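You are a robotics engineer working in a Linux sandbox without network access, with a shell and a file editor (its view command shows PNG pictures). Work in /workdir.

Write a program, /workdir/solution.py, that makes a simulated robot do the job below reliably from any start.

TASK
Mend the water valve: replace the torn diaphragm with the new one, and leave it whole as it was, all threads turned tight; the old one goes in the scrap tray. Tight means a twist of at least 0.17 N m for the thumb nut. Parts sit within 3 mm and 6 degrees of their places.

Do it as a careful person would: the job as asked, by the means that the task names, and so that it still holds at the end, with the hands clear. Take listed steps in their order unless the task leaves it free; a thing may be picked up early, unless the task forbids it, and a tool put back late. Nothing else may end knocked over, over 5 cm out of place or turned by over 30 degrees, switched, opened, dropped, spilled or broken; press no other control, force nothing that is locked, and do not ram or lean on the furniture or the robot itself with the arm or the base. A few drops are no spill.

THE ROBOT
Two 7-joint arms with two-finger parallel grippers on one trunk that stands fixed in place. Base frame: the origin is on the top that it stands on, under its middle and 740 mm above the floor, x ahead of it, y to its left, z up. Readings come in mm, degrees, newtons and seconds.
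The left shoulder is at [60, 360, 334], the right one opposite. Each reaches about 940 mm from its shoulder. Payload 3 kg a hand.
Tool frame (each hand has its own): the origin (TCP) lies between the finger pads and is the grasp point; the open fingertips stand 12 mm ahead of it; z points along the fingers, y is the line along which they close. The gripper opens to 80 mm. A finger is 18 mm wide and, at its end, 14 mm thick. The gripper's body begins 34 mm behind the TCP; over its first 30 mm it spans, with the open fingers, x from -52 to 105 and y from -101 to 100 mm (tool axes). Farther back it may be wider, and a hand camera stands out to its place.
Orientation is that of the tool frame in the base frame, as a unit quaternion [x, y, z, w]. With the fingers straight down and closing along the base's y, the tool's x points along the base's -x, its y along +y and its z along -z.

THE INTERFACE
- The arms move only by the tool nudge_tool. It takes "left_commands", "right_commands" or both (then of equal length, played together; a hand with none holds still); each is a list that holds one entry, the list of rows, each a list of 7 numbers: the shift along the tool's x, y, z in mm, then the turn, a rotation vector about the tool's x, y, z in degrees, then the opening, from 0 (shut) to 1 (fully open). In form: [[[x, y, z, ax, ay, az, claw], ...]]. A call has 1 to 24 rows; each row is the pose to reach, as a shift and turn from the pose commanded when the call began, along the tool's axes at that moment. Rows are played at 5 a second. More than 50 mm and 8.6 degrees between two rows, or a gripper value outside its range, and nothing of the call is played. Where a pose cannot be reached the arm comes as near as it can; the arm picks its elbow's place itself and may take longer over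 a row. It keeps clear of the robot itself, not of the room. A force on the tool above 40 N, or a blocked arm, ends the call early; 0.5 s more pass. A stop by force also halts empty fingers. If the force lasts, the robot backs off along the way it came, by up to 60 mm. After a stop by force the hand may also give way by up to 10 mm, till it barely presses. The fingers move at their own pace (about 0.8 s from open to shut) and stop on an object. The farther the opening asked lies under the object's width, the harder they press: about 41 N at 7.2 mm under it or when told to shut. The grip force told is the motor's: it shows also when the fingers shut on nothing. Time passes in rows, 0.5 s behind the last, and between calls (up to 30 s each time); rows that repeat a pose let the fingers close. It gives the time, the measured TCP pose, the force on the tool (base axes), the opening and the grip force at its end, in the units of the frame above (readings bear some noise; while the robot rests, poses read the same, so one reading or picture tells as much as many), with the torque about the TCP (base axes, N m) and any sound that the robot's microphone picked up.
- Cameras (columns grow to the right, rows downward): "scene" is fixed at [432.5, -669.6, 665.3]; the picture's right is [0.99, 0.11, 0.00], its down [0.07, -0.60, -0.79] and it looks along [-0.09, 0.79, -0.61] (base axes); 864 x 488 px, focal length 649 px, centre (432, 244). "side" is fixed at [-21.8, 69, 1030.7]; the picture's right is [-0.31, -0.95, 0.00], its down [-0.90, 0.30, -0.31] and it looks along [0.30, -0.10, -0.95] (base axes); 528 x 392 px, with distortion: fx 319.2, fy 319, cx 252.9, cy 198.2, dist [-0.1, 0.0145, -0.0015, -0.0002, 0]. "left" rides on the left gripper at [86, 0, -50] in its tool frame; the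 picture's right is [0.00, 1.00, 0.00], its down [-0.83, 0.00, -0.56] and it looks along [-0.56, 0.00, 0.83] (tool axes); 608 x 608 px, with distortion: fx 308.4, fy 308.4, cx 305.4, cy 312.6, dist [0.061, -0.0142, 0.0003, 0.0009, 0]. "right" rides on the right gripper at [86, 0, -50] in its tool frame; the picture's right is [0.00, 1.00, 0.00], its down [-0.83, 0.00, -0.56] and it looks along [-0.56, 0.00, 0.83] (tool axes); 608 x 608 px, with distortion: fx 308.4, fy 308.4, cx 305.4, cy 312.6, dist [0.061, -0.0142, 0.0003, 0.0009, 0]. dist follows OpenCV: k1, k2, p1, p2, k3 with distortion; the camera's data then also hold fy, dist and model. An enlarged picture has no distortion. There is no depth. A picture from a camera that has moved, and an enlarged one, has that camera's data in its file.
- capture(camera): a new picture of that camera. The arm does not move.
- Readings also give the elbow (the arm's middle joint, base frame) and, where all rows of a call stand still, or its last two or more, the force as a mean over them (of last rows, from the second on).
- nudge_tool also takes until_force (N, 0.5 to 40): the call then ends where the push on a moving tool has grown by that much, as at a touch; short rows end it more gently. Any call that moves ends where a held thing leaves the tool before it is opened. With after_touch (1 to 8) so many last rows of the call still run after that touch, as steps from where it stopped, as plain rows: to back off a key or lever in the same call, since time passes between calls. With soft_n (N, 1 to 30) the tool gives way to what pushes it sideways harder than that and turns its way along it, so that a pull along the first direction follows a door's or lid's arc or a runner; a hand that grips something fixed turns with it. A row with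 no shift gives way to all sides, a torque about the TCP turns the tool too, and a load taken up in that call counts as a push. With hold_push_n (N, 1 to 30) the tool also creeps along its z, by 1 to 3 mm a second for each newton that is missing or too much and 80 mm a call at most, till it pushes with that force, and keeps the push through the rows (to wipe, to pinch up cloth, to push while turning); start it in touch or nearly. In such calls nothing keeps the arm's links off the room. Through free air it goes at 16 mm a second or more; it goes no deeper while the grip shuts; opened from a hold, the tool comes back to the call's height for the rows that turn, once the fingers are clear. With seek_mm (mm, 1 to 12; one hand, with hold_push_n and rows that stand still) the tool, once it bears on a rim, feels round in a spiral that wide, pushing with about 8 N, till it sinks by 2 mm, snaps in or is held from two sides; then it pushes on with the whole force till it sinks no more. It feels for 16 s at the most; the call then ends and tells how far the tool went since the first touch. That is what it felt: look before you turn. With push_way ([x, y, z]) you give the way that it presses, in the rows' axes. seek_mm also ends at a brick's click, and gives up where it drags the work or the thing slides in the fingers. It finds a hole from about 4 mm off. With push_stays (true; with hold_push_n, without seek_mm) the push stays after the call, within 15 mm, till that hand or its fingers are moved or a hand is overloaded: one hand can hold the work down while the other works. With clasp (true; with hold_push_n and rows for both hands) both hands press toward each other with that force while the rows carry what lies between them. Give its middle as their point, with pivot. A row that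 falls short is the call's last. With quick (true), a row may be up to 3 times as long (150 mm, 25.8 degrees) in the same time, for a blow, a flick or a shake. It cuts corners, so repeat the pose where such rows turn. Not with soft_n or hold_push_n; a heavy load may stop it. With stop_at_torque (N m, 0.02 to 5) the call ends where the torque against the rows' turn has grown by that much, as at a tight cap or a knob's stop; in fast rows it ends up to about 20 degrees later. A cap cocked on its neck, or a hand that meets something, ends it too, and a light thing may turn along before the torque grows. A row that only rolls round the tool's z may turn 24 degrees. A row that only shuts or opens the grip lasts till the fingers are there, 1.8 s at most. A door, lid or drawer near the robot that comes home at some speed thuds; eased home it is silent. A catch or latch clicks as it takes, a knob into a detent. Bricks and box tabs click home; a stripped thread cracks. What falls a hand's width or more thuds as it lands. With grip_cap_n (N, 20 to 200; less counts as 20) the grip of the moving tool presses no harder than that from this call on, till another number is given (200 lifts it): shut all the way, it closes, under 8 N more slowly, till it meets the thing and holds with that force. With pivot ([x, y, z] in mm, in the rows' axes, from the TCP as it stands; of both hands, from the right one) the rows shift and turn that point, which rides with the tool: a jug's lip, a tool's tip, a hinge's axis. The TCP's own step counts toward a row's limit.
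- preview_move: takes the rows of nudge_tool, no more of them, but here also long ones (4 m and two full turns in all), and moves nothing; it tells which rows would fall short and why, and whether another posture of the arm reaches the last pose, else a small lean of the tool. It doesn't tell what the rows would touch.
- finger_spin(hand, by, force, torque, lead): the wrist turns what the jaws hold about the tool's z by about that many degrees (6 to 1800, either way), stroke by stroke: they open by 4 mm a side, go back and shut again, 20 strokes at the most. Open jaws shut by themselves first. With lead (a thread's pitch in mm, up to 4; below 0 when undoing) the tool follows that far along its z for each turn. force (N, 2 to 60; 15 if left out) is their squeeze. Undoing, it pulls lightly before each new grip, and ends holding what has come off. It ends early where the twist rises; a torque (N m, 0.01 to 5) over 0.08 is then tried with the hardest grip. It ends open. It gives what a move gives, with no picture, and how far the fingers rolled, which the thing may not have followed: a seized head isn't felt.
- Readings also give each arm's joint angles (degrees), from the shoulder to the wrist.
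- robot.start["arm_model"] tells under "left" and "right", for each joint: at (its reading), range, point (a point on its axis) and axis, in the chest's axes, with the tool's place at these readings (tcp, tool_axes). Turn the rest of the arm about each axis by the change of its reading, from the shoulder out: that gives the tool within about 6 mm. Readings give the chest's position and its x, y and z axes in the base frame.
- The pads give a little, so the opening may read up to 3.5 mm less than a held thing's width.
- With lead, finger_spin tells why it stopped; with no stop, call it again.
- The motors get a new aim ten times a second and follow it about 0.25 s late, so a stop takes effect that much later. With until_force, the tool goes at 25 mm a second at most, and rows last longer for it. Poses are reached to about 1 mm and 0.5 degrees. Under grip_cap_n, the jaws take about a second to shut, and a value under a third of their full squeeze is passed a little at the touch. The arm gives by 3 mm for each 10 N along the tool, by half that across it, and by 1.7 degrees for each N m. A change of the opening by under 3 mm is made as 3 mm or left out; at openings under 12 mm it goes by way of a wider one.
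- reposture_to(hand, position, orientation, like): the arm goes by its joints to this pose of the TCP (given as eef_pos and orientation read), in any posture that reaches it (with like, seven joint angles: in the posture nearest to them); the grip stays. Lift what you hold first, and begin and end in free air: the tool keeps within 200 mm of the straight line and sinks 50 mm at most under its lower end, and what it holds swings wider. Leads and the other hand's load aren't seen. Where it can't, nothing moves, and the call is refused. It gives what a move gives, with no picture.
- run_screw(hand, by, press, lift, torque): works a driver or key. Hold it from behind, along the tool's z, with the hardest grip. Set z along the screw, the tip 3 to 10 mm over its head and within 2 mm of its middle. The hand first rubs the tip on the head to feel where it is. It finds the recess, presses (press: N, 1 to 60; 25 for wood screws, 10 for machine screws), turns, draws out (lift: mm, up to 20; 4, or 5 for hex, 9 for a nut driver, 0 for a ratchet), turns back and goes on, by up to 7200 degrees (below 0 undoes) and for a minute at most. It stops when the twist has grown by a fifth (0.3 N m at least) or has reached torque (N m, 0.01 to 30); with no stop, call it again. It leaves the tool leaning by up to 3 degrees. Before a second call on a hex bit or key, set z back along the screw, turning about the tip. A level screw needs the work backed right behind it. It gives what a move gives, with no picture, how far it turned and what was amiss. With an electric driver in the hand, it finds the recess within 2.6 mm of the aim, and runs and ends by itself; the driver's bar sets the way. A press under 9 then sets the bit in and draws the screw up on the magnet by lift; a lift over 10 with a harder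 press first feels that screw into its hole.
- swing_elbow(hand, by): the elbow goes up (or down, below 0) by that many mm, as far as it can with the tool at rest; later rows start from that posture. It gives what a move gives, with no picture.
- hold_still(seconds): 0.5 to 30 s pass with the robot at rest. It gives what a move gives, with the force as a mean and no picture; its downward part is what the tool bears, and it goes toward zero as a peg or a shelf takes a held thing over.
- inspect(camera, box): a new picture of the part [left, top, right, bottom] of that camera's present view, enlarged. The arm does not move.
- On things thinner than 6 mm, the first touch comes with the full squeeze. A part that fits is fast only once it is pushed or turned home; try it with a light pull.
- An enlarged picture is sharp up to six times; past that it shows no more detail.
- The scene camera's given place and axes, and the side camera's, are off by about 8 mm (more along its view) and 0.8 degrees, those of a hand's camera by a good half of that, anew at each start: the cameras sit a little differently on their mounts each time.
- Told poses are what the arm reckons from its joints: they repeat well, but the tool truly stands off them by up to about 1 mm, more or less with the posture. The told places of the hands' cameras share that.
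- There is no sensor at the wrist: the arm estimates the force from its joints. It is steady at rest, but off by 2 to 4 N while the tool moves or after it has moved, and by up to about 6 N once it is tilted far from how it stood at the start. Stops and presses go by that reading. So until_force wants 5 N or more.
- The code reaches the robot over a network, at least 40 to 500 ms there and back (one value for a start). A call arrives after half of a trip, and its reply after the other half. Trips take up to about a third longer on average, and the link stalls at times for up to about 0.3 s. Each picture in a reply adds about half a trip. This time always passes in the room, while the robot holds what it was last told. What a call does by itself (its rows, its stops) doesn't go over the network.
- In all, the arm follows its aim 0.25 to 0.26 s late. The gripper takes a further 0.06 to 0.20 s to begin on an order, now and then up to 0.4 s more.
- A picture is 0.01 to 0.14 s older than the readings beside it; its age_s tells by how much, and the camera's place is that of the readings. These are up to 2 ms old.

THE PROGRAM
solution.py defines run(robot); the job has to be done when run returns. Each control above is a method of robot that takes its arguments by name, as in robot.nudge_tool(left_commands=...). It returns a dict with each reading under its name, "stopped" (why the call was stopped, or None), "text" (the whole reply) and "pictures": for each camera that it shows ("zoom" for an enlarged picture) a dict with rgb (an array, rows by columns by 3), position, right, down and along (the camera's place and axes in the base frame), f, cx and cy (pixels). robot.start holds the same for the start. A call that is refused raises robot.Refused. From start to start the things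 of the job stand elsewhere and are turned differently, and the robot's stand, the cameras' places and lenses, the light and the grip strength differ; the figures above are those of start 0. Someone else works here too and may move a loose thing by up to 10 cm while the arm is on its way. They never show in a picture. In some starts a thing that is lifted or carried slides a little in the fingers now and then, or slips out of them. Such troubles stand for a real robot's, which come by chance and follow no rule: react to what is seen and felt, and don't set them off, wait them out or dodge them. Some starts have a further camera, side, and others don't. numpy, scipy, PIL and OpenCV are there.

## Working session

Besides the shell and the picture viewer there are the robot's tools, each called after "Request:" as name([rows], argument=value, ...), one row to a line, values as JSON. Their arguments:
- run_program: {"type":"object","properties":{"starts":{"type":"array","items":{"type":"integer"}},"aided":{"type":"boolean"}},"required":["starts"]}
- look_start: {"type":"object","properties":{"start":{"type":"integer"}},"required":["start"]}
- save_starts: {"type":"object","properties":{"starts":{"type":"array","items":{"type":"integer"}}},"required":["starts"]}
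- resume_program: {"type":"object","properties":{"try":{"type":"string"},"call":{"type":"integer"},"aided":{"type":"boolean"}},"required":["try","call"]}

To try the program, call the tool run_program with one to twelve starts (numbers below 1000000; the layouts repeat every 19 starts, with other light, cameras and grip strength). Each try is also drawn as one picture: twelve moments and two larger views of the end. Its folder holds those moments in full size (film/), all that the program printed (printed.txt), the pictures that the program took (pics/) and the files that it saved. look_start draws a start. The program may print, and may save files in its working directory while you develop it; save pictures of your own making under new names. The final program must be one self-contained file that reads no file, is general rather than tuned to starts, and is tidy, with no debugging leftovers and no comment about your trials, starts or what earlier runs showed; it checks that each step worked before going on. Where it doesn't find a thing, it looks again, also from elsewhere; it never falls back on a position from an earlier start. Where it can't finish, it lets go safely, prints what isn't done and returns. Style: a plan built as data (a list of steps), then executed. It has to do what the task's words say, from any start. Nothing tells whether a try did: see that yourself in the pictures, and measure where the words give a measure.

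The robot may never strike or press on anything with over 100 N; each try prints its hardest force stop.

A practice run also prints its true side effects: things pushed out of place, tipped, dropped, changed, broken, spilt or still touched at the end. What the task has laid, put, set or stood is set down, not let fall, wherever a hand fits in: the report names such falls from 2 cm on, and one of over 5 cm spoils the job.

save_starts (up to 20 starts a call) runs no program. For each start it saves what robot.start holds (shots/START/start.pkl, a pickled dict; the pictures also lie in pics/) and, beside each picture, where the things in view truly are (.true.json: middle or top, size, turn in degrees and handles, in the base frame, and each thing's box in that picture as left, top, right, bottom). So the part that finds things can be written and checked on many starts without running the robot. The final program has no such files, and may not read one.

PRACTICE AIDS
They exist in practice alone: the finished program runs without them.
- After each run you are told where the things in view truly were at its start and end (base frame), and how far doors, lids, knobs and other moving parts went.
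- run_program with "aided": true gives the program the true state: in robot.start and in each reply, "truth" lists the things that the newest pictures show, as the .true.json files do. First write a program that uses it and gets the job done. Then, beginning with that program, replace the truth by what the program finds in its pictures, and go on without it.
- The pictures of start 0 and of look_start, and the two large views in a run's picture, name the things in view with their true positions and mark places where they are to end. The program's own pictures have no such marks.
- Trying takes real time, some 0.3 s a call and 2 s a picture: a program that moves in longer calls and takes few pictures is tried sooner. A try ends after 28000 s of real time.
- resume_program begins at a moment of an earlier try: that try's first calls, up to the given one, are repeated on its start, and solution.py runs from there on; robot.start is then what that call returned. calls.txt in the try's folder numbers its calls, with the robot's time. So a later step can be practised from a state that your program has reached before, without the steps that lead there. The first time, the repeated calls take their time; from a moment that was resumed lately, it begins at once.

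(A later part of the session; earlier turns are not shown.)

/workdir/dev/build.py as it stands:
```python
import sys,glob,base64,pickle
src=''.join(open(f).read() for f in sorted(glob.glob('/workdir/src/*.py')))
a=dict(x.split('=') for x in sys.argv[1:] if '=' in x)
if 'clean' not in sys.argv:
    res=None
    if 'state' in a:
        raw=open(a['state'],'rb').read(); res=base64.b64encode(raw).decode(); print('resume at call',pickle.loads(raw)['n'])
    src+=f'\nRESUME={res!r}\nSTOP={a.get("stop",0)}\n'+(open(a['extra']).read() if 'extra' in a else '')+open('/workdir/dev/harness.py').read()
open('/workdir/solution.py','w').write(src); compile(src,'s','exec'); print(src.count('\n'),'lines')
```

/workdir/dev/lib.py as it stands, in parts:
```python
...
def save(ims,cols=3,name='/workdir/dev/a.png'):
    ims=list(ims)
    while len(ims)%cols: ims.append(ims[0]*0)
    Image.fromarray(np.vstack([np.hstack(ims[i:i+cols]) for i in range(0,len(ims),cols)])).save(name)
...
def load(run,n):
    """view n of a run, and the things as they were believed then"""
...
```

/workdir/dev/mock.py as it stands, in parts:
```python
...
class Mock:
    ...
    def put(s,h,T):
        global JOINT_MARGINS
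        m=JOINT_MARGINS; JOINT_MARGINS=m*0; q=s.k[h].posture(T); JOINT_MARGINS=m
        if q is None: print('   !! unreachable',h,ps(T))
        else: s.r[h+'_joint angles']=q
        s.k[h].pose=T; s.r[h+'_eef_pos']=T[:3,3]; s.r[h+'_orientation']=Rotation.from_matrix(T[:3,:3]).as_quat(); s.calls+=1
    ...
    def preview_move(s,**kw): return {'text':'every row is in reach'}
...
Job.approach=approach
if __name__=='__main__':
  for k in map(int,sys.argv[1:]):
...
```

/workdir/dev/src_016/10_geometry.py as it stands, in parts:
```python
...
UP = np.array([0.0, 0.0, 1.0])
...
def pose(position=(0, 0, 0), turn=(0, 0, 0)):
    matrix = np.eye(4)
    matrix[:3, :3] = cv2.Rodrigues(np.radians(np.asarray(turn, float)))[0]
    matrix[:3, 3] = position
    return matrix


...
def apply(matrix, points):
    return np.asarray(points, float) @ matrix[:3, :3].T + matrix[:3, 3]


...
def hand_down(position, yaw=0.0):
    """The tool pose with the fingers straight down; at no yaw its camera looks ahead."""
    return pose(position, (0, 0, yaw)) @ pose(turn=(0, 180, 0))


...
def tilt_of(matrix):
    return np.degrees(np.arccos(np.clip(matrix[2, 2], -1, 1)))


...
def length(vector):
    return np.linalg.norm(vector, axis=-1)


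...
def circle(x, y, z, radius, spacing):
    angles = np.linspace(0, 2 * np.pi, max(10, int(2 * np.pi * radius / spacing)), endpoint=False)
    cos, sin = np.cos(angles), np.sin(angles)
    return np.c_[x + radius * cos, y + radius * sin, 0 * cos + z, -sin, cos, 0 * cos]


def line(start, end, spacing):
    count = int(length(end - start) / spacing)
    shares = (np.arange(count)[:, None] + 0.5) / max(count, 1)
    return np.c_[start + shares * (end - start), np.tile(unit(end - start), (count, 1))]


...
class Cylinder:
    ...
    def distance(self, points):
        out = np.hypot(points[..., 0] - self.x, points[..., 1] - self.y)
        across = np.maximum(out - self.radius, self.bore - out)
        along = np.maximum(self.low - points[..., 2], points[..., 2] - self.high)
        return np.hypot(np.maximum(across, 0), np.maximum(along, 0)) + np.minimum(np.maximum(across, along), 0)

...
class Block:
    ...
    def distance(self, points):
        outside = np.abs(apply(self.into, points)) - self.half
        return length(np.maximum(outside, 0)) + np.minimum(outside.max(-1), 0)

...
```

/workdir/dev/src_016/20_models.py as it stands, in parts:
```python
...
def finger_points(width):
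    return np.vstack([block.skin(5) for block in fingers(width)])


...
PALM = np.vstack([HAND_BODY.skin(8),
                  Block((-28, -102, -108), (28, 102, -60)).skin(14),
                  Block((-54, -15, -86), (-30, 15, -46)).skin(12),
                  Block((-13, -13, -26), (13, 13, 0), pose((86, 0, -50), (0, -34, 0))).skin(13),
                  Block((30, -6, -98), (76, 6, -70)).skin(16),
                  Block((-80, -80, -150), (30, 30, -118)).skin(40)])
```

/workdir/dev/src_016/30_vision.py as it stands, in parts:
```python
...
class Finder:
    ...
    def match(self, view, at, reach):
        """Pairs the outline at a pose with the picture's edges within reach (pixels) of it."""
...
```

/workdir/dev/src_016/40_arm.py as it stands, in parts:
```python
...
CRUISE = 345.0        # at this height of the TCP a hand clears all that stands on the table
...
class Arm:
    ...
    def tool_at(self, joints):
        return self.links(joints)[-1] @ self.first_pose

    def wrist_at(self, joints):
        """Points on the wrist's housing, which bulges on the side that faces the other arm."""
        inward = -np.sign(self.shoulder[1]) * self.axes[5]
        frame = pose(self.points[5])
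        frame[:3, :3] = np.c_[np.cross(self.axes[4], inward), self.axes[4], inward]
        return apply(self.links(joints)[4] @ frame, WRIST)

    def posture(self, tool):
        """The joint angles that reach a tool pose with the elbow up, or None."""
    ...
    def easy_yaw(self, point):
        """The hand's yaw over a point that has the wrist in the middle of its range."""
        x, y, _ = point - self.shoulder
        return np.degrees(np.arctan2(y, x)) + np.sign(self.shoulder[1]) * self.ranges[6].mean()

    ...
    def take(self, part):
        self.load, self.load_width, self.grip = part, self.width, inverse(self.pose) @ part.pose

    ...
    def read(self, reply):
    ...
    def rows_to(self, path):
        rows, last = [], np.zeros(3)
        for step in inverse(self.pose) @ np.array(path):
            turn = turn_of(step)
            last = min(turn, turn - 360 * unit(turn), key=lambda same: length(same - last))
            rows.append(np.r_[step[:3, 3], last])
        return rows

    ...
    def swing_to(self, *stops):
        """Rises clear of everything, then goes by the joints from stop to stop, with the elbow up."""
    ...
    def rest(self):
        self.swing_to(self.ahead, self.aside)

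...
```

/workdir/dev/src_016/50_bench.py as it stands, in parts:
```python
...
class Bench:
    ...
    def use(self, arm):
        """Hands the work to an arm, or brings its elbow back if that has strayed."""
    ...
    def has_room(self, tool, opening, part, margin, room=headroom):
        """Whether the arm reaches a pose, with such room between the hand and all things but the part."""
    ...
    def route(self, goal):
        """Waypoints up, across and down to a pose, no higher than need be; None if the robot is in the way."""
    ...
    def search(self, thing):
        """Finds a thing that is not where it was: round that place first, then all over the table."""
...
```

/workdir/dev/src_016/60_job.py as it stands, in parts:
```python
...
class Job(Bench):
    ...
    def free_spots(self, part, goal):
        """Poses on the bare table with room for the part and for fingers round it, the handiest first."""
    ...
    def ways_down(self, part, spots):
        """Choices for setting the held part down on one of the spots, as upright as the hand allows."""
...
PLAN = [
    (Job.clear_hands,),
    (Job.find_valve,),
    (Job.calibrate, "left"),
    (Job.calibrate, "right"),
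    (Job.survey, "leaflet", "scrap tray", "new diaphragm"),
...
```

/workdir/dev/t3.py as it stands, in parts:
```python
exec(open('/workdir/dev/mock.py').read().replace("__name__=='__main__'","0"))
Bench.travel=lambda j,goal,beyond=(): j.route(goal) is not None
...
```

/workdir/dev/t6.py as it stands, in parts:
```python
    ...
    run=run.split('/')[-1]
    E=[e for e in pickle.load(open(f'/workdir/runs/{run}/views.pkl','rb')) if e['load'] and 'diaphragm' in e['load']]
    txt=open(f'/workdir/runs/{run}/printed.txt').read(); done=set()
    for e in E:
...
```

```bash
cd /workdir && cat > dev/rg.py <<'E'
"""grips and releases of a run: python dev/rg.py RUN_startS from to"""
import re,sys,numpy as np
from scipy.spatial.transform import Rotation as R
run,a,b=sys.argv[1],int(sys.argv[2]),int(sys.argv[3]); shut=False; out=''; prev=None
for l in open(f'/workdir/runs/{run}/printed.txt'):
    m=re.search(r'#(\d+)',l)
    if not m or not a<=int(m[1])<=b: continue
    s=re.search(r'see#\d+ ([a-z ]+): \[([^]]*)\] \[([^]]*)\].* sup (\S+)',l)
    if s and want:
        t=np.degrees(np.arccos(R.from_rotvec([float(x) for x in s[3].split()],degrees=True).as_matrix()[2,2])); out+=f' tilt {t:.0f} ({s[4]})'; want=False
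    n=re.search(r'nudge (.) n\d+ \[([^]]*)\].*-> \[([^]]*)\] yaw (\S+) lean (\S+) w (\S+).* q (\[[^]]*\])',l)
    if 'want' not in dir(): want=False
    if n:
        now=float(n[2].split(',')[-1])==0; p=[round(float(x)) for x in n[3].split(',')]
        if now and not shut: out+=f'\n#{m[1]} {n[1]} grip {p} lean {n[5]} w {n[6]}'; want=True
        if shut and not now: out+=f' | down {p} lean {n[5]} q{n[7].replace(",","")} ->'; want=True
        shut=now
print(out.replace(',',''))
E
sed -i 's/shut=False; out/want=shut=False; out/' dev/rg.py
python dev/rg.py 016_start24 157 566; python dev/rg.py 016_start47 117 200; python dev/rg.py 016_start35 118 300; python dev/rg.py 016_start25 165 320;  python dev/rg.py 016_start38 200 470; python dev/rg.py 016_start21 335 480
```

```text
#178 r grip [189 281 15] lean 26.4 w 23.1 tilt 180 (0.75) | down [239 246 247] lean 28.2 q[55 18 14 111 31 50 -80] -> tilt 0 (0.28)
#436 r grip [214 260 32] lean 30.3 w 14.1 tilt 179 (0.71) | down [424 -180 27] lean 34.6 q[16 28 4 132 22 52 -165] -> tilt 115 (0.40)
#465 r grip [410 -177 17] lean 27.4 w 22.5 tilt 90 (0.81) | down [417 -180 27] lean 33.2 q[-28 40 46 132 -22 55 -143] -> tilt 33 (0.19)
#502 l grip [413 -189 17] lean 0.4 w 12.9 tilt 90 (0.30) | down [416 -192 15] lean 4.5 q[53 47 4 97 0 40 -155] -> tilt 90 (0.34)
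#528 l grip [411 -190 16] lean 0.1 w 12.9 tilt 91 (0.64) | down [406 -228 16] lean 1.1 q[87 56 -32 91 38 43 39] -> tilt 91 (0.82)
#547 l grip [427 -227 17] lean 35.2 w 22.5 tilt 90 (0.83) | down [420 -190 29] lean 33.8 q[48 61 4 66 16 81 -150] -> tilt 15 (0.33)

#127 l grip [277 -138 16] lean 0.2 w 25.3 tilt 76 (0.80) | down [275 -150 18] lean 15.7 q[46 36 19 131 4 4 -78] -> tilt 75 (0.79)
#146 l grip [276 -151 17] lean 0.4 w 25.0 tilt 75 (0.80) | down [303 -147 24] lean 30.3 q[26 44 32 115 10 38 -149] -> tilt 53 (0.21)
#174 l grip [295 -157 19] lean 32.6 w 22.7 tilt 74 (0.76) | down [305 -156 28] lean 35.7 q[20 53 40 105 -4 54 -123] -> tilt 0 (0.88)

#132 l grip [321 -70 36] lean 0.1 w 13.3 tilt 164 (0.40) | down [379 -68 27] lean 32.7 q[94 41 -33 121 -16 37 -101] -> tilt 128 (0.18)
#163 l grip [391 -59 20] lean 19.3 w 22.3 tilt 179 (0.79) | down [382 -54 24] lean 30.2 q[23 46 30 105 -20 66 -160] -> tilt 129 (0.22)
#193 l grip [391 -57 19] lean 12.2 w 22.5 tilt 75 (0.80) | down [370 -80 28] lean 33.1 q[24 48 31 101 -12 68 -151] -> tilt 29 (0.13)
#222 l grip [366 -73 16] lean 0.3 w 13.1 tilt 90 (0.37) | down [368 -77 15] lean 3.8 q[31 35 20 126 -21 23 -106] -> tilt 91 (0.74)
#238 l grip [355 -74 15] lean 7.4 w 22.7 tilt 91 (0.77) | down [419 -100 20] lean 49.6 q[70 47 -7 102 -48 62 -36] -> tilt 57 (0.29)
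#268 l grip [424 -94 16] lean 8.7 w 22.7 tilt 75 (0.79) | down [286 -166 22] lean 53.9 q[91 43 -12 111 -62 54 -34] -> tilt 30 (0.23)

#178 r grip [190 30 17] lean 27.3 w 22.4 tilt 90 (0.82) | down [193 30 28] lean 35.6 q[35 36 32 126 -15 60 -160] -> tilt 25 (0.14)
#210 r grip [177 15 19] lean 24.1 w 22.8 tilt 75 (0.81) | down [179 15 26] lean 56.8 q[58 42 11 112 1 83 9] -> tilt 44 (0.39)
#248 r grip [171 7 15] lean 0.7 w 22.4 tilt 90 (0.72) | down [191 28 22] lean 51.8 q[68 40 0 113 6 79 3] -> tilt 40 (0.23)
#273 r grip [181 14 17] lean 5.9 w 22.4 tilt 90 (0.72) | down [181 19 27] lean 57.2 q[58 42 10 111 1 84 8] -> tilt 25 (0.31)
#302 r grip [170 8 17] lean 6.4 w 22.8 tilt 75 (0.73) | down [170 7 26] lean 56.9 q[59 40 11 115 2 82 10] -> tilt 14 (0.32)

#217 r grip [219 111 27] lean 20.0 w 27.9 tilt 92 (0.21) | down [205 181 19] lean 3.8 q[61 36 12 122 -9 23 18] -> tilt 97 (0.16)
#264 r grip [198 191 16] lean 6.2 w 22.6 tilt 90 (0.71) | down [218 195 22] lean 30.3 q[56 46 14 98 9 61 -148] -> tilt 76 (0.73)
#283 r grip [216 196 16] lean 15.0 w 22.5 tilt 76 (0.73) | down [207 196 19] lean 27.9 q[57 45 14 101 9 57 -147] -> tilt 76 (0.78)
#302 r grip [205 197 16] lean 29.2 w 22.5 tilt 76 (0.71) | down [204 213 17] lean 18.2 q[62 38 12 117 27 23 -104] -> tilt 91 (0.77)
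#317 r grip [197 218 14] lean 7.0 w 22.5 tilt 91 (0.73) | down [204 195 21] lean 29.5 q[24 65 54 99 -34 65 -121] -> tilt 75 (0.73)
#386 r grip [202 193 17] lean 0.1 w 25.2 tilt 75 (0.68) | down [238 206 23] lean 21.1 q[61 39 13 115 -58 33 -94] -> tilt 56 (0.22)
#461 r grip [245 204 18] lean 26.3 w 22.6 tilt 74 (0.52) | down [235 208 27] lean 48.9 q[55 71 27 56 -13 104 18] -> tilt 0 (0.63)

#347 r grip [239 238 17] lean 40.3 w 52.2 tilt 178 (0.93) | down [233 240 36] lean 38.8 q[28 60 44 95 -4 55 -116] -> tilt 99 (0.08)
#382 r grip [196 239 16] lean 46.9 w 52.2 tilt 172 (0.94) | down [198 238 36] lean 38.9 q[44 53 30 93 10 61 -120] -> tilt 83 (0.12)
#415 r grip [161 233 18] lean 46.2 w 52.2 tilt 171 (0.94) | down [199 240 37] lean 38.7 q[24 68 54 94 -19 60 -102] -> tilt 85 (0.32)
#451 r grip [164 243 17] lean 46.1 w 52.2 tilt 173 (0.94) | down [210 250 35] lean 39.0 q[54 48 16 97 32 54 -124] -> tilt 92 (0.08)
```

```bash
cd /workdir && cat dev/t3.py; cat > dev/st.py <<'E'
"""a Job as it stood at view n of a run"""
exec(open('/workdir/dev/mock.py').read().split("if __name__")[0])
import re
def state(run,n):
    global M,OUT,L
    E=pickle.load(open(f'/workdir/runs/{run}/views.pkl','rb')); e=[e for e in E if e['n']<=n][-1]
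    M=Mock(int(run.split('start')[1])%19); OUT=[]; L={}; j=Job(M)
    for t in j.things: t.pose,t.sure,t.seated=e['things'][t.name]
    for l in open(f'/workdir/runs/{run}/printed.txt'):
        m=re.match(r'\s+#(\d+) .* q (\[[^]]*\])',l)
        if m and int(m[1])<=n: q=eval(m[2])
    a=j.arm=j.arms[e['arm']]; M.put(a.name,e['pose'] if e['n']==n else a.tool_at(np.array(q,float))); M.r[a.name+'_joint angles']=q; M.r[a.name+'_width']=e['width']; a.read(dict(M.r,stopped=None))
    N={t.name:t for t in j.things}
    if e['load'] and e['n']==n: a.take(N[e['load']]); a.opening=0; M.w=e['width']+1
    return j,N
E
for c in "25 211 216" "55 505 512" "24 600 620" "47 340 400" "35 272 330" "21 715 758"; do set -- $c; echo "--- $1"; dev/pv 016_start$1 $2 $3 120 | grep -v SCAN | grep -B3 -A1 -m1 -E 'Stopped|\[[0-9]{2,}x'; done
```

```text
exec(open('/workdir/dev/mock.py').read().replace("__name__=='__main__'","0"))
Bench.travel=lambda j,goal,beyond=(): j.route(goal) is not None
rng=np.random.default_rng(int(sys.argv[2])); name=sys.argv[1]; import collections; C=collections.Counter()
for it in range(int(sys.argv[3])):
    k=rng.integers(19); L=layout(k); M=Mock(k); OUT=[]; j=Job(M); N={t.name:t for t in j.things}
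    for n,p in L.items(): N[n].pose,N[n].sure=p,True
    j.frame.pose,j.frame.sure=pose(j.body.pose[:3,3]*(1,1,0)),True
    gone={'first nut':[],'cover':['first nut','second nut'],'push plate':['first nut','second nut','cover'],'torn diaphragm':['first nut','second nut','cover','push plate']}[name]
    for p in j.parts[:5]:
        if p.name not in gone: p.pose,p.sure=j.body.pose@pose(p.seat),True
    part=N[name]; part.seated=False; O=j.others(part)
    while 1:
        tilt=rng.choice([90,90,90,180,0]) if 'nut' in name else rng.uniform(0,180)
        R=pose(turn=rng.uniform(0,360)*UP)@pose(turn=(tilt,0,0))@pose(turn=rng.uniform(0,360)*UP); near=j.tray if rng.random()<.2 and 'nut' in name else j.body
        c=near.centre*(1,1,0)+(rng.uniform(-78,78),rng.uniform(-100,100),0)
        P=pose(c)@R@pose(-part.middle); P=raised(P,-apply(P,part.skin)[:,2].min())
        hs=[h for h in np.arange(0,13,1.5) if clearance(apply(raised(P,h),part.skin),O).min()>-.3]
        if hs and min(o.distance(apply(raised(P,hs[0]+6),part.skin)).min() for o in O)<4: break
    part.pose=raised(P,hs[0]); j.use(j.best_arm(part.centre)); t=time.time()
    c=j.approach(part,j.choices(j.holds(part),SLACK)); kind='hold'
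    if not c: c=j.approach(part,j.choices(part.pinches(),SLACK//2)); kind='pinch' if c else 'NONE'
    C[kind]+=1; w=''
    if c:
        j.arm.pose=c.tool; j.arm.width=c.width; j.arm.take(part,c.width); w=j.way_out(part)
    print(k,near.name[:5],np.round(apply(inverse(near.pose),part.centre)),'axis',np.round(part.pose[:3,2],1),kind,c and f'w{c.width} lean {180-tilt_of(c.tool):.0f} tcp {np.round(apply(inverse(part.pose),c.tool[:3,3]))}',w,f'{time.time()-t:.0f}s',flush=True)
print(C)
--- 25
 #211 r {'until_force': 15} -> [176.7 14.8 59.0] yaw 75.9 lean 24.1 w 22.8 q [62 18 12 140 -14 46 9]
 see#212 second nut: [182.14 34.19 47.64] [ -17.8 -104.67 137.03] moved [-0.12 -0.03 -0.26] sup 0.81 view 0.88
Stopped: there is no free place for the second nut. Not done: set aside second nut; set aside cover; set aside push plat
== STEP 9 set aside second nut call 212 t 470.1 wall 898
--- 55
 #506 l -> [86.4 -194.6 13.8] yaw -135.7 lean 0.8 w 22.4 q [112 38 -21 122 32 24 -70]
 #507 l {'until_force': 15} -> [86.0 -194.5 54.0] yaw -135.8 lean 0.8 w 22.4 q [114 32 -24 124 27 28 -67]
 see#508 second nut: [ 99.83 -180.7 52.64] [ -42.82 -101.95 100.46] moved [1.09 0.32 0.01] sup 0.73 view 0.88
Stopped: there is no free place for the second nut. Not done: set aside second nut; set aside cover; set aside push plat
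== STEP 9 set aside second nut call 508 t 982.1 wall 1869
--- 24
 #616 l {'until_force': 15} -> [259.3 -95.3 57.8] yaw -150.3 lean 29.8 w 6.0 q [65 26 8 129 -50 45 -36]
 see#617 cover: [302.25 -64.47 76.46] [ -29.47 -116.99 -46.99] moved [ 6.36 -0.42 -1.16] sup 0.14 view 0.73
 see#617 cover: [304.18 -62.58 86.85] [ -26.69 -117.64 -47.33] moved [8.3 1.46 9.23] sup 0.11 view 0.57
Stopped: there is no free place for the cover. Not done: set aside cover; set aside push plate; scrap torn diaphragm; fi
== STEP 10 set aside cover call 617 t 909.1 wall 1829
--- 47
   [14x the arm would meet the other arm; another posture of the arm reaches t]
 see#353 torn diaphragm: [ 130. -200. 0.] [0. 0. 0.] moved [0. 0. 0.] sup 0.00 view 0.00
--- 35
 #275 l -> [286.1 -165.9 22.0] yaw -165.2 lean 53.9 w 33.7 q [91 43 -12 111 -62 54 -34]
 #276 l -> [254.6 -174.3 45.7] yaw -165.4 lean 53.9 w 33.7 q [92 40 -10 112 -59 58 -35]
 see#277 first nut: [ 282.25 -162.26 9.93] [ 19.93 28.63 102.21] moved [1.59 5.27 6.24] sup 0.23 view 1.00
   [18x the arm would meet the other arm; another posture of the arm reaches t]
 see#295 first nut: [ 287.45 -165.76 0. ] [0. 0. 0.] moved [0. 0. 0.] sup 0.00 view 0.00
--- 21
   [10x the arm would meet the other arm; no clear posture reaches the last po]
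   [16x the arm would meet the other arm; another posture of the arm reaches t]
```

```bash
cd /workdir && cat > dev/x2.py <<'E'

def probe(j):
    import pickle
    L,Rr=j.arms['left'],j.arms['right']; robot=L.robot; out=[]
    for a in (L,Rr): a.rest()
    j.use(Rr)
    for off in ((60,370),(340,370),(420,330)):
        place=L.shoulder+(*off,0); L.swing_to(hand_down(place*(1,1,0)+CRUISE*UP,L.easy_yaw(place)))
        rng=np.random.default_rng(1); n=0
        while n<130:
            p=np.array([rng.uniform(70,400),rng.uniform(100,340),rng.choice([25,25,200])])
            lean=0 if p[2]>100 or n%2 else rng.uniform(-50,30)*1.0
            tool=hand_down(p,rng.uniform(0,360))@pose(turn=(0,lean,0))
            if not j.has_room(tool,30,None,12): continue
            r=j.route(tool)
            if r is None: continue
            n+=1; path=r[::-1-len(r)//24][::-1]
            t=robot.r.preview_move(right_commands=[[[*map(float,row),1.0] for row in Rr.rows_to(path)]])['text']
            out.append((off,L.joints,tool,path,t))
        pickle.dump(out,open('probe.pkl','wb'))
PLAN[:]=[(probe,)]
E
python dev/build.py extra=dev/x2.py
```

```text
1721 lines
```

Request:
run_program(starts=[0], aided=true)

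```text
start 0: the program ran to its end; ended at 62 s after 401 calls; force stops 0; side effects: none; picture: runs/017_start0/film.png
truly, at the start (base frame, mm): new diaphragm middle [151.0, 239.0, 8.0], turned 88.0 degrees; push plate middle [230.0, 49.0, 70.0], turned -90.0 degrees; valve cover middle [230.0, 49.0, 65.0], turned -90.0 degrees; thumb nut middle [230.0, 101.0, 67.0], turned -90.0 degrees; thumb nut middle [230.0, -3.0, 66.0], turned -90.0 degrees; cal scrap top [247.0, -142.0, 4.0], turned -85.0 degrees; leaflet middle [501.0, 68.0, 133.0], turned -79.0 degrees
truly, at the end (base frame, mm): new diaphragm middle [151.0, 239.0, 8.0], turned 88.0 degrees; push plate middle [230.0, 49.0, 70.0], turned -90.0 degrees; valve cover middle [230.0, 49.0, 65.0], turned -90.0 degrees; thumb nut middle [230.0, 101.0, 67.0], turned -90.0 degrees; thumb nut middle [230.0, -3.0, 66.0], turned -90.0 degrees; cal scrap top [247.0, -142.0, 4.0], turned -85.0 degrees; water valve body middle [230.0, 50.0, 35.0], turned -90.0 degrees; leaflet middle [501.0, 68.0, 133.0], turned -79.0 degrees; scrap tray middle [247.0, -142.0, 11.0], turned -85.0 degrees
```

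```bash
cd /workdir && cat > dev/t8.py <<'E'
exec(open('/workdir/dev/st.py').read())
import collections
D=pickle.load(open('/workdir/runs/017_start0/probe.pkl','rb')); M=Mock(0); j=Job(M); a=j.arm=j.arms['right']
C=collections.Counter()
for off,q,tool,path,t in D:
    m=re.search(r'\(row (\d+): ([^;]*)',t); C[off,tuple(np.round(q).astype(int).tolist()),m and m[2]]+=1
    if m and off==(340,370):
        P=path[int(m[1])-1]; qq=a.posture(P)
        print(np.round(tool[:3,3]),'lean %.0f'%(180-tilt_of(tool)),m[1],len(path),np.round(P[:3,3]),m[2][-12:],None if qq is None else (np.round(qq),'wrist %.0f'%length(a.wrist_at(qq)[:,:2]-(60,360)).min()),'palm %.0f'%length(apply(P,PALM)[:,:2]-(60,360)).min())
for k in C: print(k,C[k])
print(sorted(round(length(a.wrist_at(a.posture(tool))[:,:2]-(60,360)).min()) for off,q,tool,path,t in D if off==(340,370) and 'every row' in t)[:20])
print(a.ranges.tolist(),a.points)
E
python dev/t8.py
```

```text
[210. 299.  25.] lean 17 15 15 [210. 299.  25.] he other arm (array([  71.,   52.,    4.,   85.,   14.,   54., -134.]), 'wrist 86') palm 86
[114. 197. 200.] lean 0 7 8 [114. 197. 345.] he other arm (array([ 84.,   2.,   0., 115.,   0.,  64., -10.]), 'wrist 194') palm 88
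[194. 201.  25.] lean 14 15 17 [205. 197. 345.] he other arm (array([  72.,   10.,    0.,  103.,    9.,   77., -134.]), 'wrist 149') palm 116
[174. 175.  25.] lean 0 13 15 [188. 172. 345.] he other arm (array([  77.,   -1.,   -0.,  117.,    0.,   63., -123.]), 'wrist 197') palm 121
[189. 254.  25.] lean 0 10 12 [208. 242. 345.] he other arm (array([ 76.,  12.,  -0., 101.,  -0.,  67., -58.]), 'wrist 129') palm 107
[193. 214. 200.] lean 0 8 9 [193. 214. 345.] he other arm (array([ 77.,   7.,   0., 108.,   0.,  65.,  -3.]), 'wrist 156') palm 107
[114. 193. 200.] lean 0 6 7 [114. 193. 345.] he other arm (array([ 84.,   1.,   0., 116.,   0.,  64., -38.]), 'wrist 198') palm 90
[140. 133. 200.] lean 0 20 20 [140. 133. 200.] he other arm (array([ 81.,   3.,   0., 136.,   0.,  41.,  80.]), 'wrist 249') palm 135
[ 85. 116.  25.] lean 28 18 18 [ 85. 116.  25.] he other arm (array([  76.,   31.,    5.,  126.,   29.,   45., -151.]), 'wrist 158') palm 127
[137. 185. 200.] lean 0 6 7 [137. 185. 345.] he other arm (array([ 82.,   0.,  -0., 117.,   0.,  63., -72.]), 'wrist 199') palm 79
[176. 230. 200.] lean 0 7 8 [176. 230. 345.] he other arm (array([ 79.,   9.,   0., 105.,   0.,  66., -66.]), 'wrist 144') palm 90
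[209. 213.  25.] lean 1 13 14 [209. 213. 345.] he other arm (array([  76.,    7.,   -0.,  108.,   -1.,   64., -126.]), 'wrist 159') palm 104
[248. 313. 200.] lean 0 11 11 [248. 313. 200.] he other arm (array([ 74.,  34.,   0.,  89.,   0.,  57., -72.]), 'wrist 84') palm 108
[142. 184.  25.] lean 0 11 11 [142. 184.  25.] he other arm (array([ 81.,  33.,   0., 125.,   0.,  22., -57.]), 'wrist 198') palm 98
[239. 290.  25.] lean 0 13 13 [239. 290.  25.] he other arm (array([ 75.,  47.,   0.,  95.,   0.,  37., -97.]), 'wrist 95') palm 108
[168. 239. 200.] lean 0 8 9 [168. 239. 345.] he other arm (array([ 80.,  10.,   0., 104.,   0.,  66., -54.]), 'wrist 137') palm 82
[171. 183.  25.] lean 0 11 11 [171. 183.  25.] he other arm (array([ 78.,  33.,   0., 124.,   0.,  23.,  10.]), 'wrist 189') palm 116
[260. 338.  25.] lean 21 18 18 [260. 338.  25.] he other arm (array([67., 61.,  5., 69., 18., 59., 59.]), 'wrist 125') palm 119
[223. 212. 200.] lean 0 8 8 [223. 212. 200.] he other arm (array([ 74.,  17.,   0., 116.,   0.,  46., -10.]), 'wrist 158') palm 128
[255. 293. 200.] lean 0 18 19 [255. 293. 345.] he other arm (array([  73.,   24.,    0.,   84.,    0.,   72., -162.]), 'wrist 101') palm 100
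[193. 203.  25.] lean 0 16 20 [220. 189. 345.] he other arm (array([  74.,    4.,   -0.,  112.,   -0.,   64., -149.]), 'wrist 178') palm 132
((60, 370), (-81, -32, 0, 148, 0, 64, -45), 'the arm would meet the other arm') 22
((60, 370), (-81, -32, 0, 148, 0, 64, -45), None) 108
((340, 370), (-46, -8, -1, 126, 0, 62, -45), 'the arm would meet the other arm') 21
((340, 370), (-46, -8, -1, 126, 0, 62, -45), None) 109
((420, 330), (-41, -3, 3, 120, 0, 63, -45), 'the arm would meet the other arm') 20
((420, 330), (-41, -3, 3, 120, 0, 63, -45), None) 110
[104, 123, 123, 132, 135, 139, 142, 142, 150, 154, 158, 158, 161, 162, 164, 168, 172, 173, 176, 178]
[[-164.0, 164.0], [-99.0, 99.0], [-164.0, 164.0], [6.0, 174.0], [-164.0, 164.0], [-33.0, 179.0], [-209.0, 119.0]] [[  59.9 -360.2  334. ]
 [  59.9 -360.2  334. ]
 [ 154.  -336.9  634.8]
 [ 228.3 -311.2  609.6]
 [ 583.2 -188.8  494.2]
 [ 583.2 -188.8  494.2]
 [ 666.2 -159.6  387.1]]
```

```bash
cd /workdir && cat > dev/t8.py <<'E'
exec(open('/workdir/dev/st.py').read())
D=pickle.load(open('/workdir/runs/017_start0/probe.pkl','rb')); M=Mock(0); j=Job(M); a=j.arm=j.arms['right']
ims=[]
for o in ((60,370),(340,370)):
    im=np.full((800,800,3),255,np.uint8); px=lambda p:(int(2*(450-p[1])),int(2*(420-p[0])))
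    for r in (75,200,250): cv2.circle(im,px((60,360)),2*r,(0,0,0),1)
    for off,q,tool,path,t in D:
        if off!=o: continue
        m=re.search(r'\(row (\d+): ([^;]*); short by (\S+)',t); P=path[int(m[1])-1] if m else tool
        c=apply(P,(0,0,-80)); col=(255,0,0) if m else (0,160,0)
        cv2.circle(im,px(c),3 if P[2,3]<100 else 6 if P[2,3]<300 else 9,col,1); cv2.line(im,px(c),px(apply(P,(12,0,-80))),col,1)
        if m: cv2.putText(im,m[3][:-2],px(c+(4,-4,0)),0,.4,(0,0,0))
    ims.append(im)
save(ims,2)
E
python dev/t8.py
```

```text
(no output)
```

View /workdir/dev/a.png

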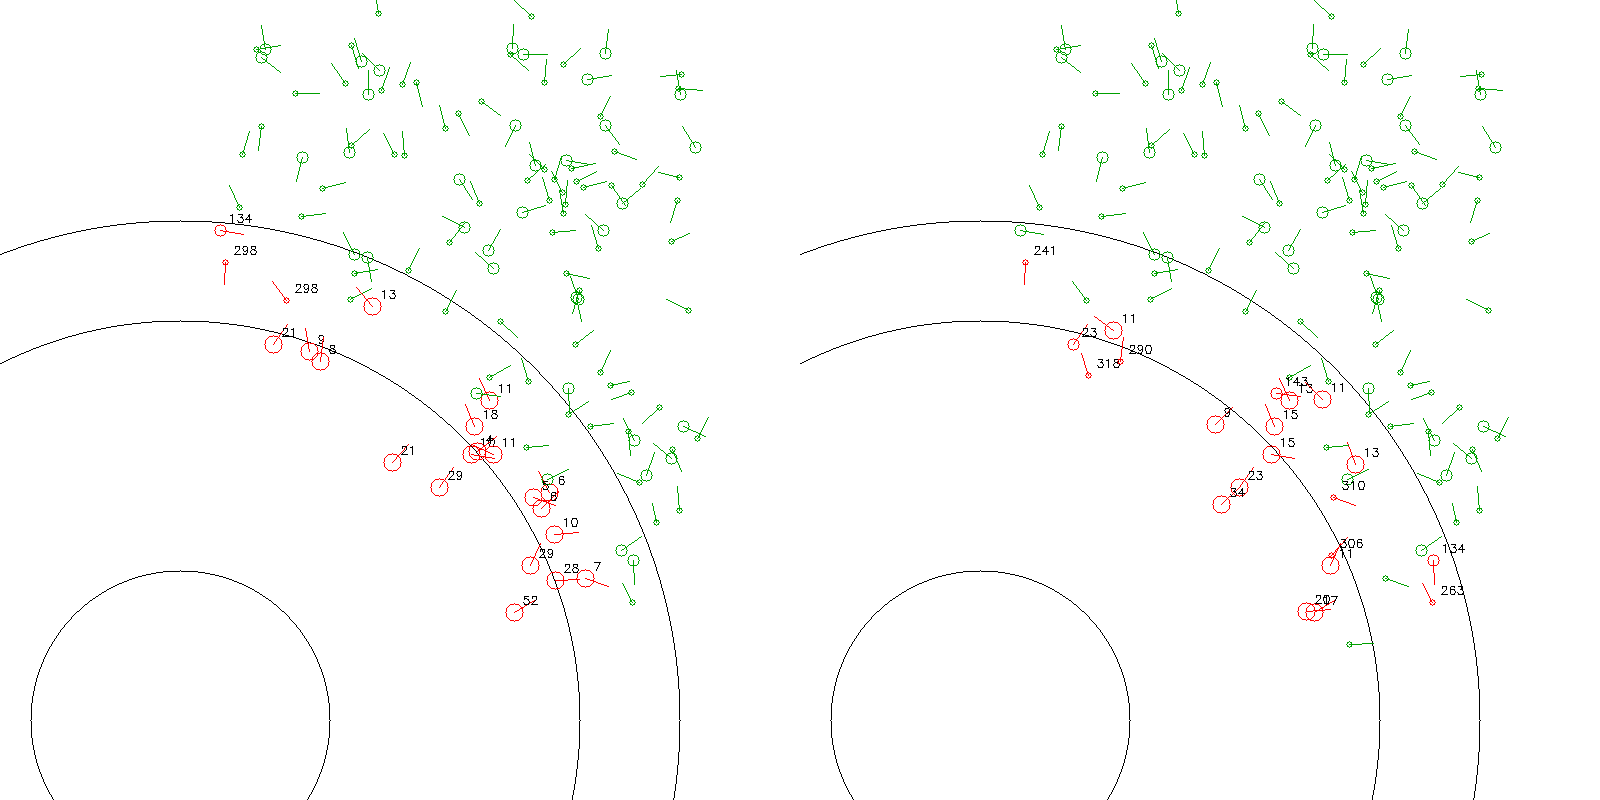

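```bash
cd /workdir && python dev/build.py clean && cat > dev/t8.py <<'E'
exec(open('/workdir/dev/st.py').read())
import collections
def why(j,tool,opening,part,margin,room):
    tips, palm, others = apply(tool, finger_points(opening)), apply(tool, PALM), j.others(part)
    for k,v in (('tipz',tips[:, 2].min() < 1.5),('palmz',palm[:, 2].min() < 5),('tips',room(tips, others, 1.5) < 0),('palm',room(palm, others, margin) < 0),('trunk',j.trunk.distance(palm).min() < margin)):
        if v: return k
    if j.arm.posture(tool) is None: return 'posture'
    return 'ok' if j.has_room(tool,opening,part,margin,room) else 'wrist'
for run,n in (('016_start34',121),('016_start25',212),('016_start55',508),('016_start24',617)):
    j,N=state(run,n); p=j.arm.load; s=j.free_spots(p,j.body.centre); ch=j.ways_down(p,s)
    print(run,len(s),'tilt %.0f lean %.0f'%(tilt_of(ch[0].tool@j.arm.grip),180-tilt_of(ch[0].tool)),collections.Counter(why(j,c.tool,c.opening,p,4,leeway) for c in ch))
E
python dev/t8.py
```

```text
1624 lines
016_start34 25 tilt 177 lean 102 Counter({'tipz': 600})
016_start25 25 tilt 42 lean 57 Counter({'palmz': 600})
016_start55 25 tilt 177 lean 86 Counter({'tipz': 600})
016_start24 4 tilt 72 lean 38 Counter({'posture': 4})
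```

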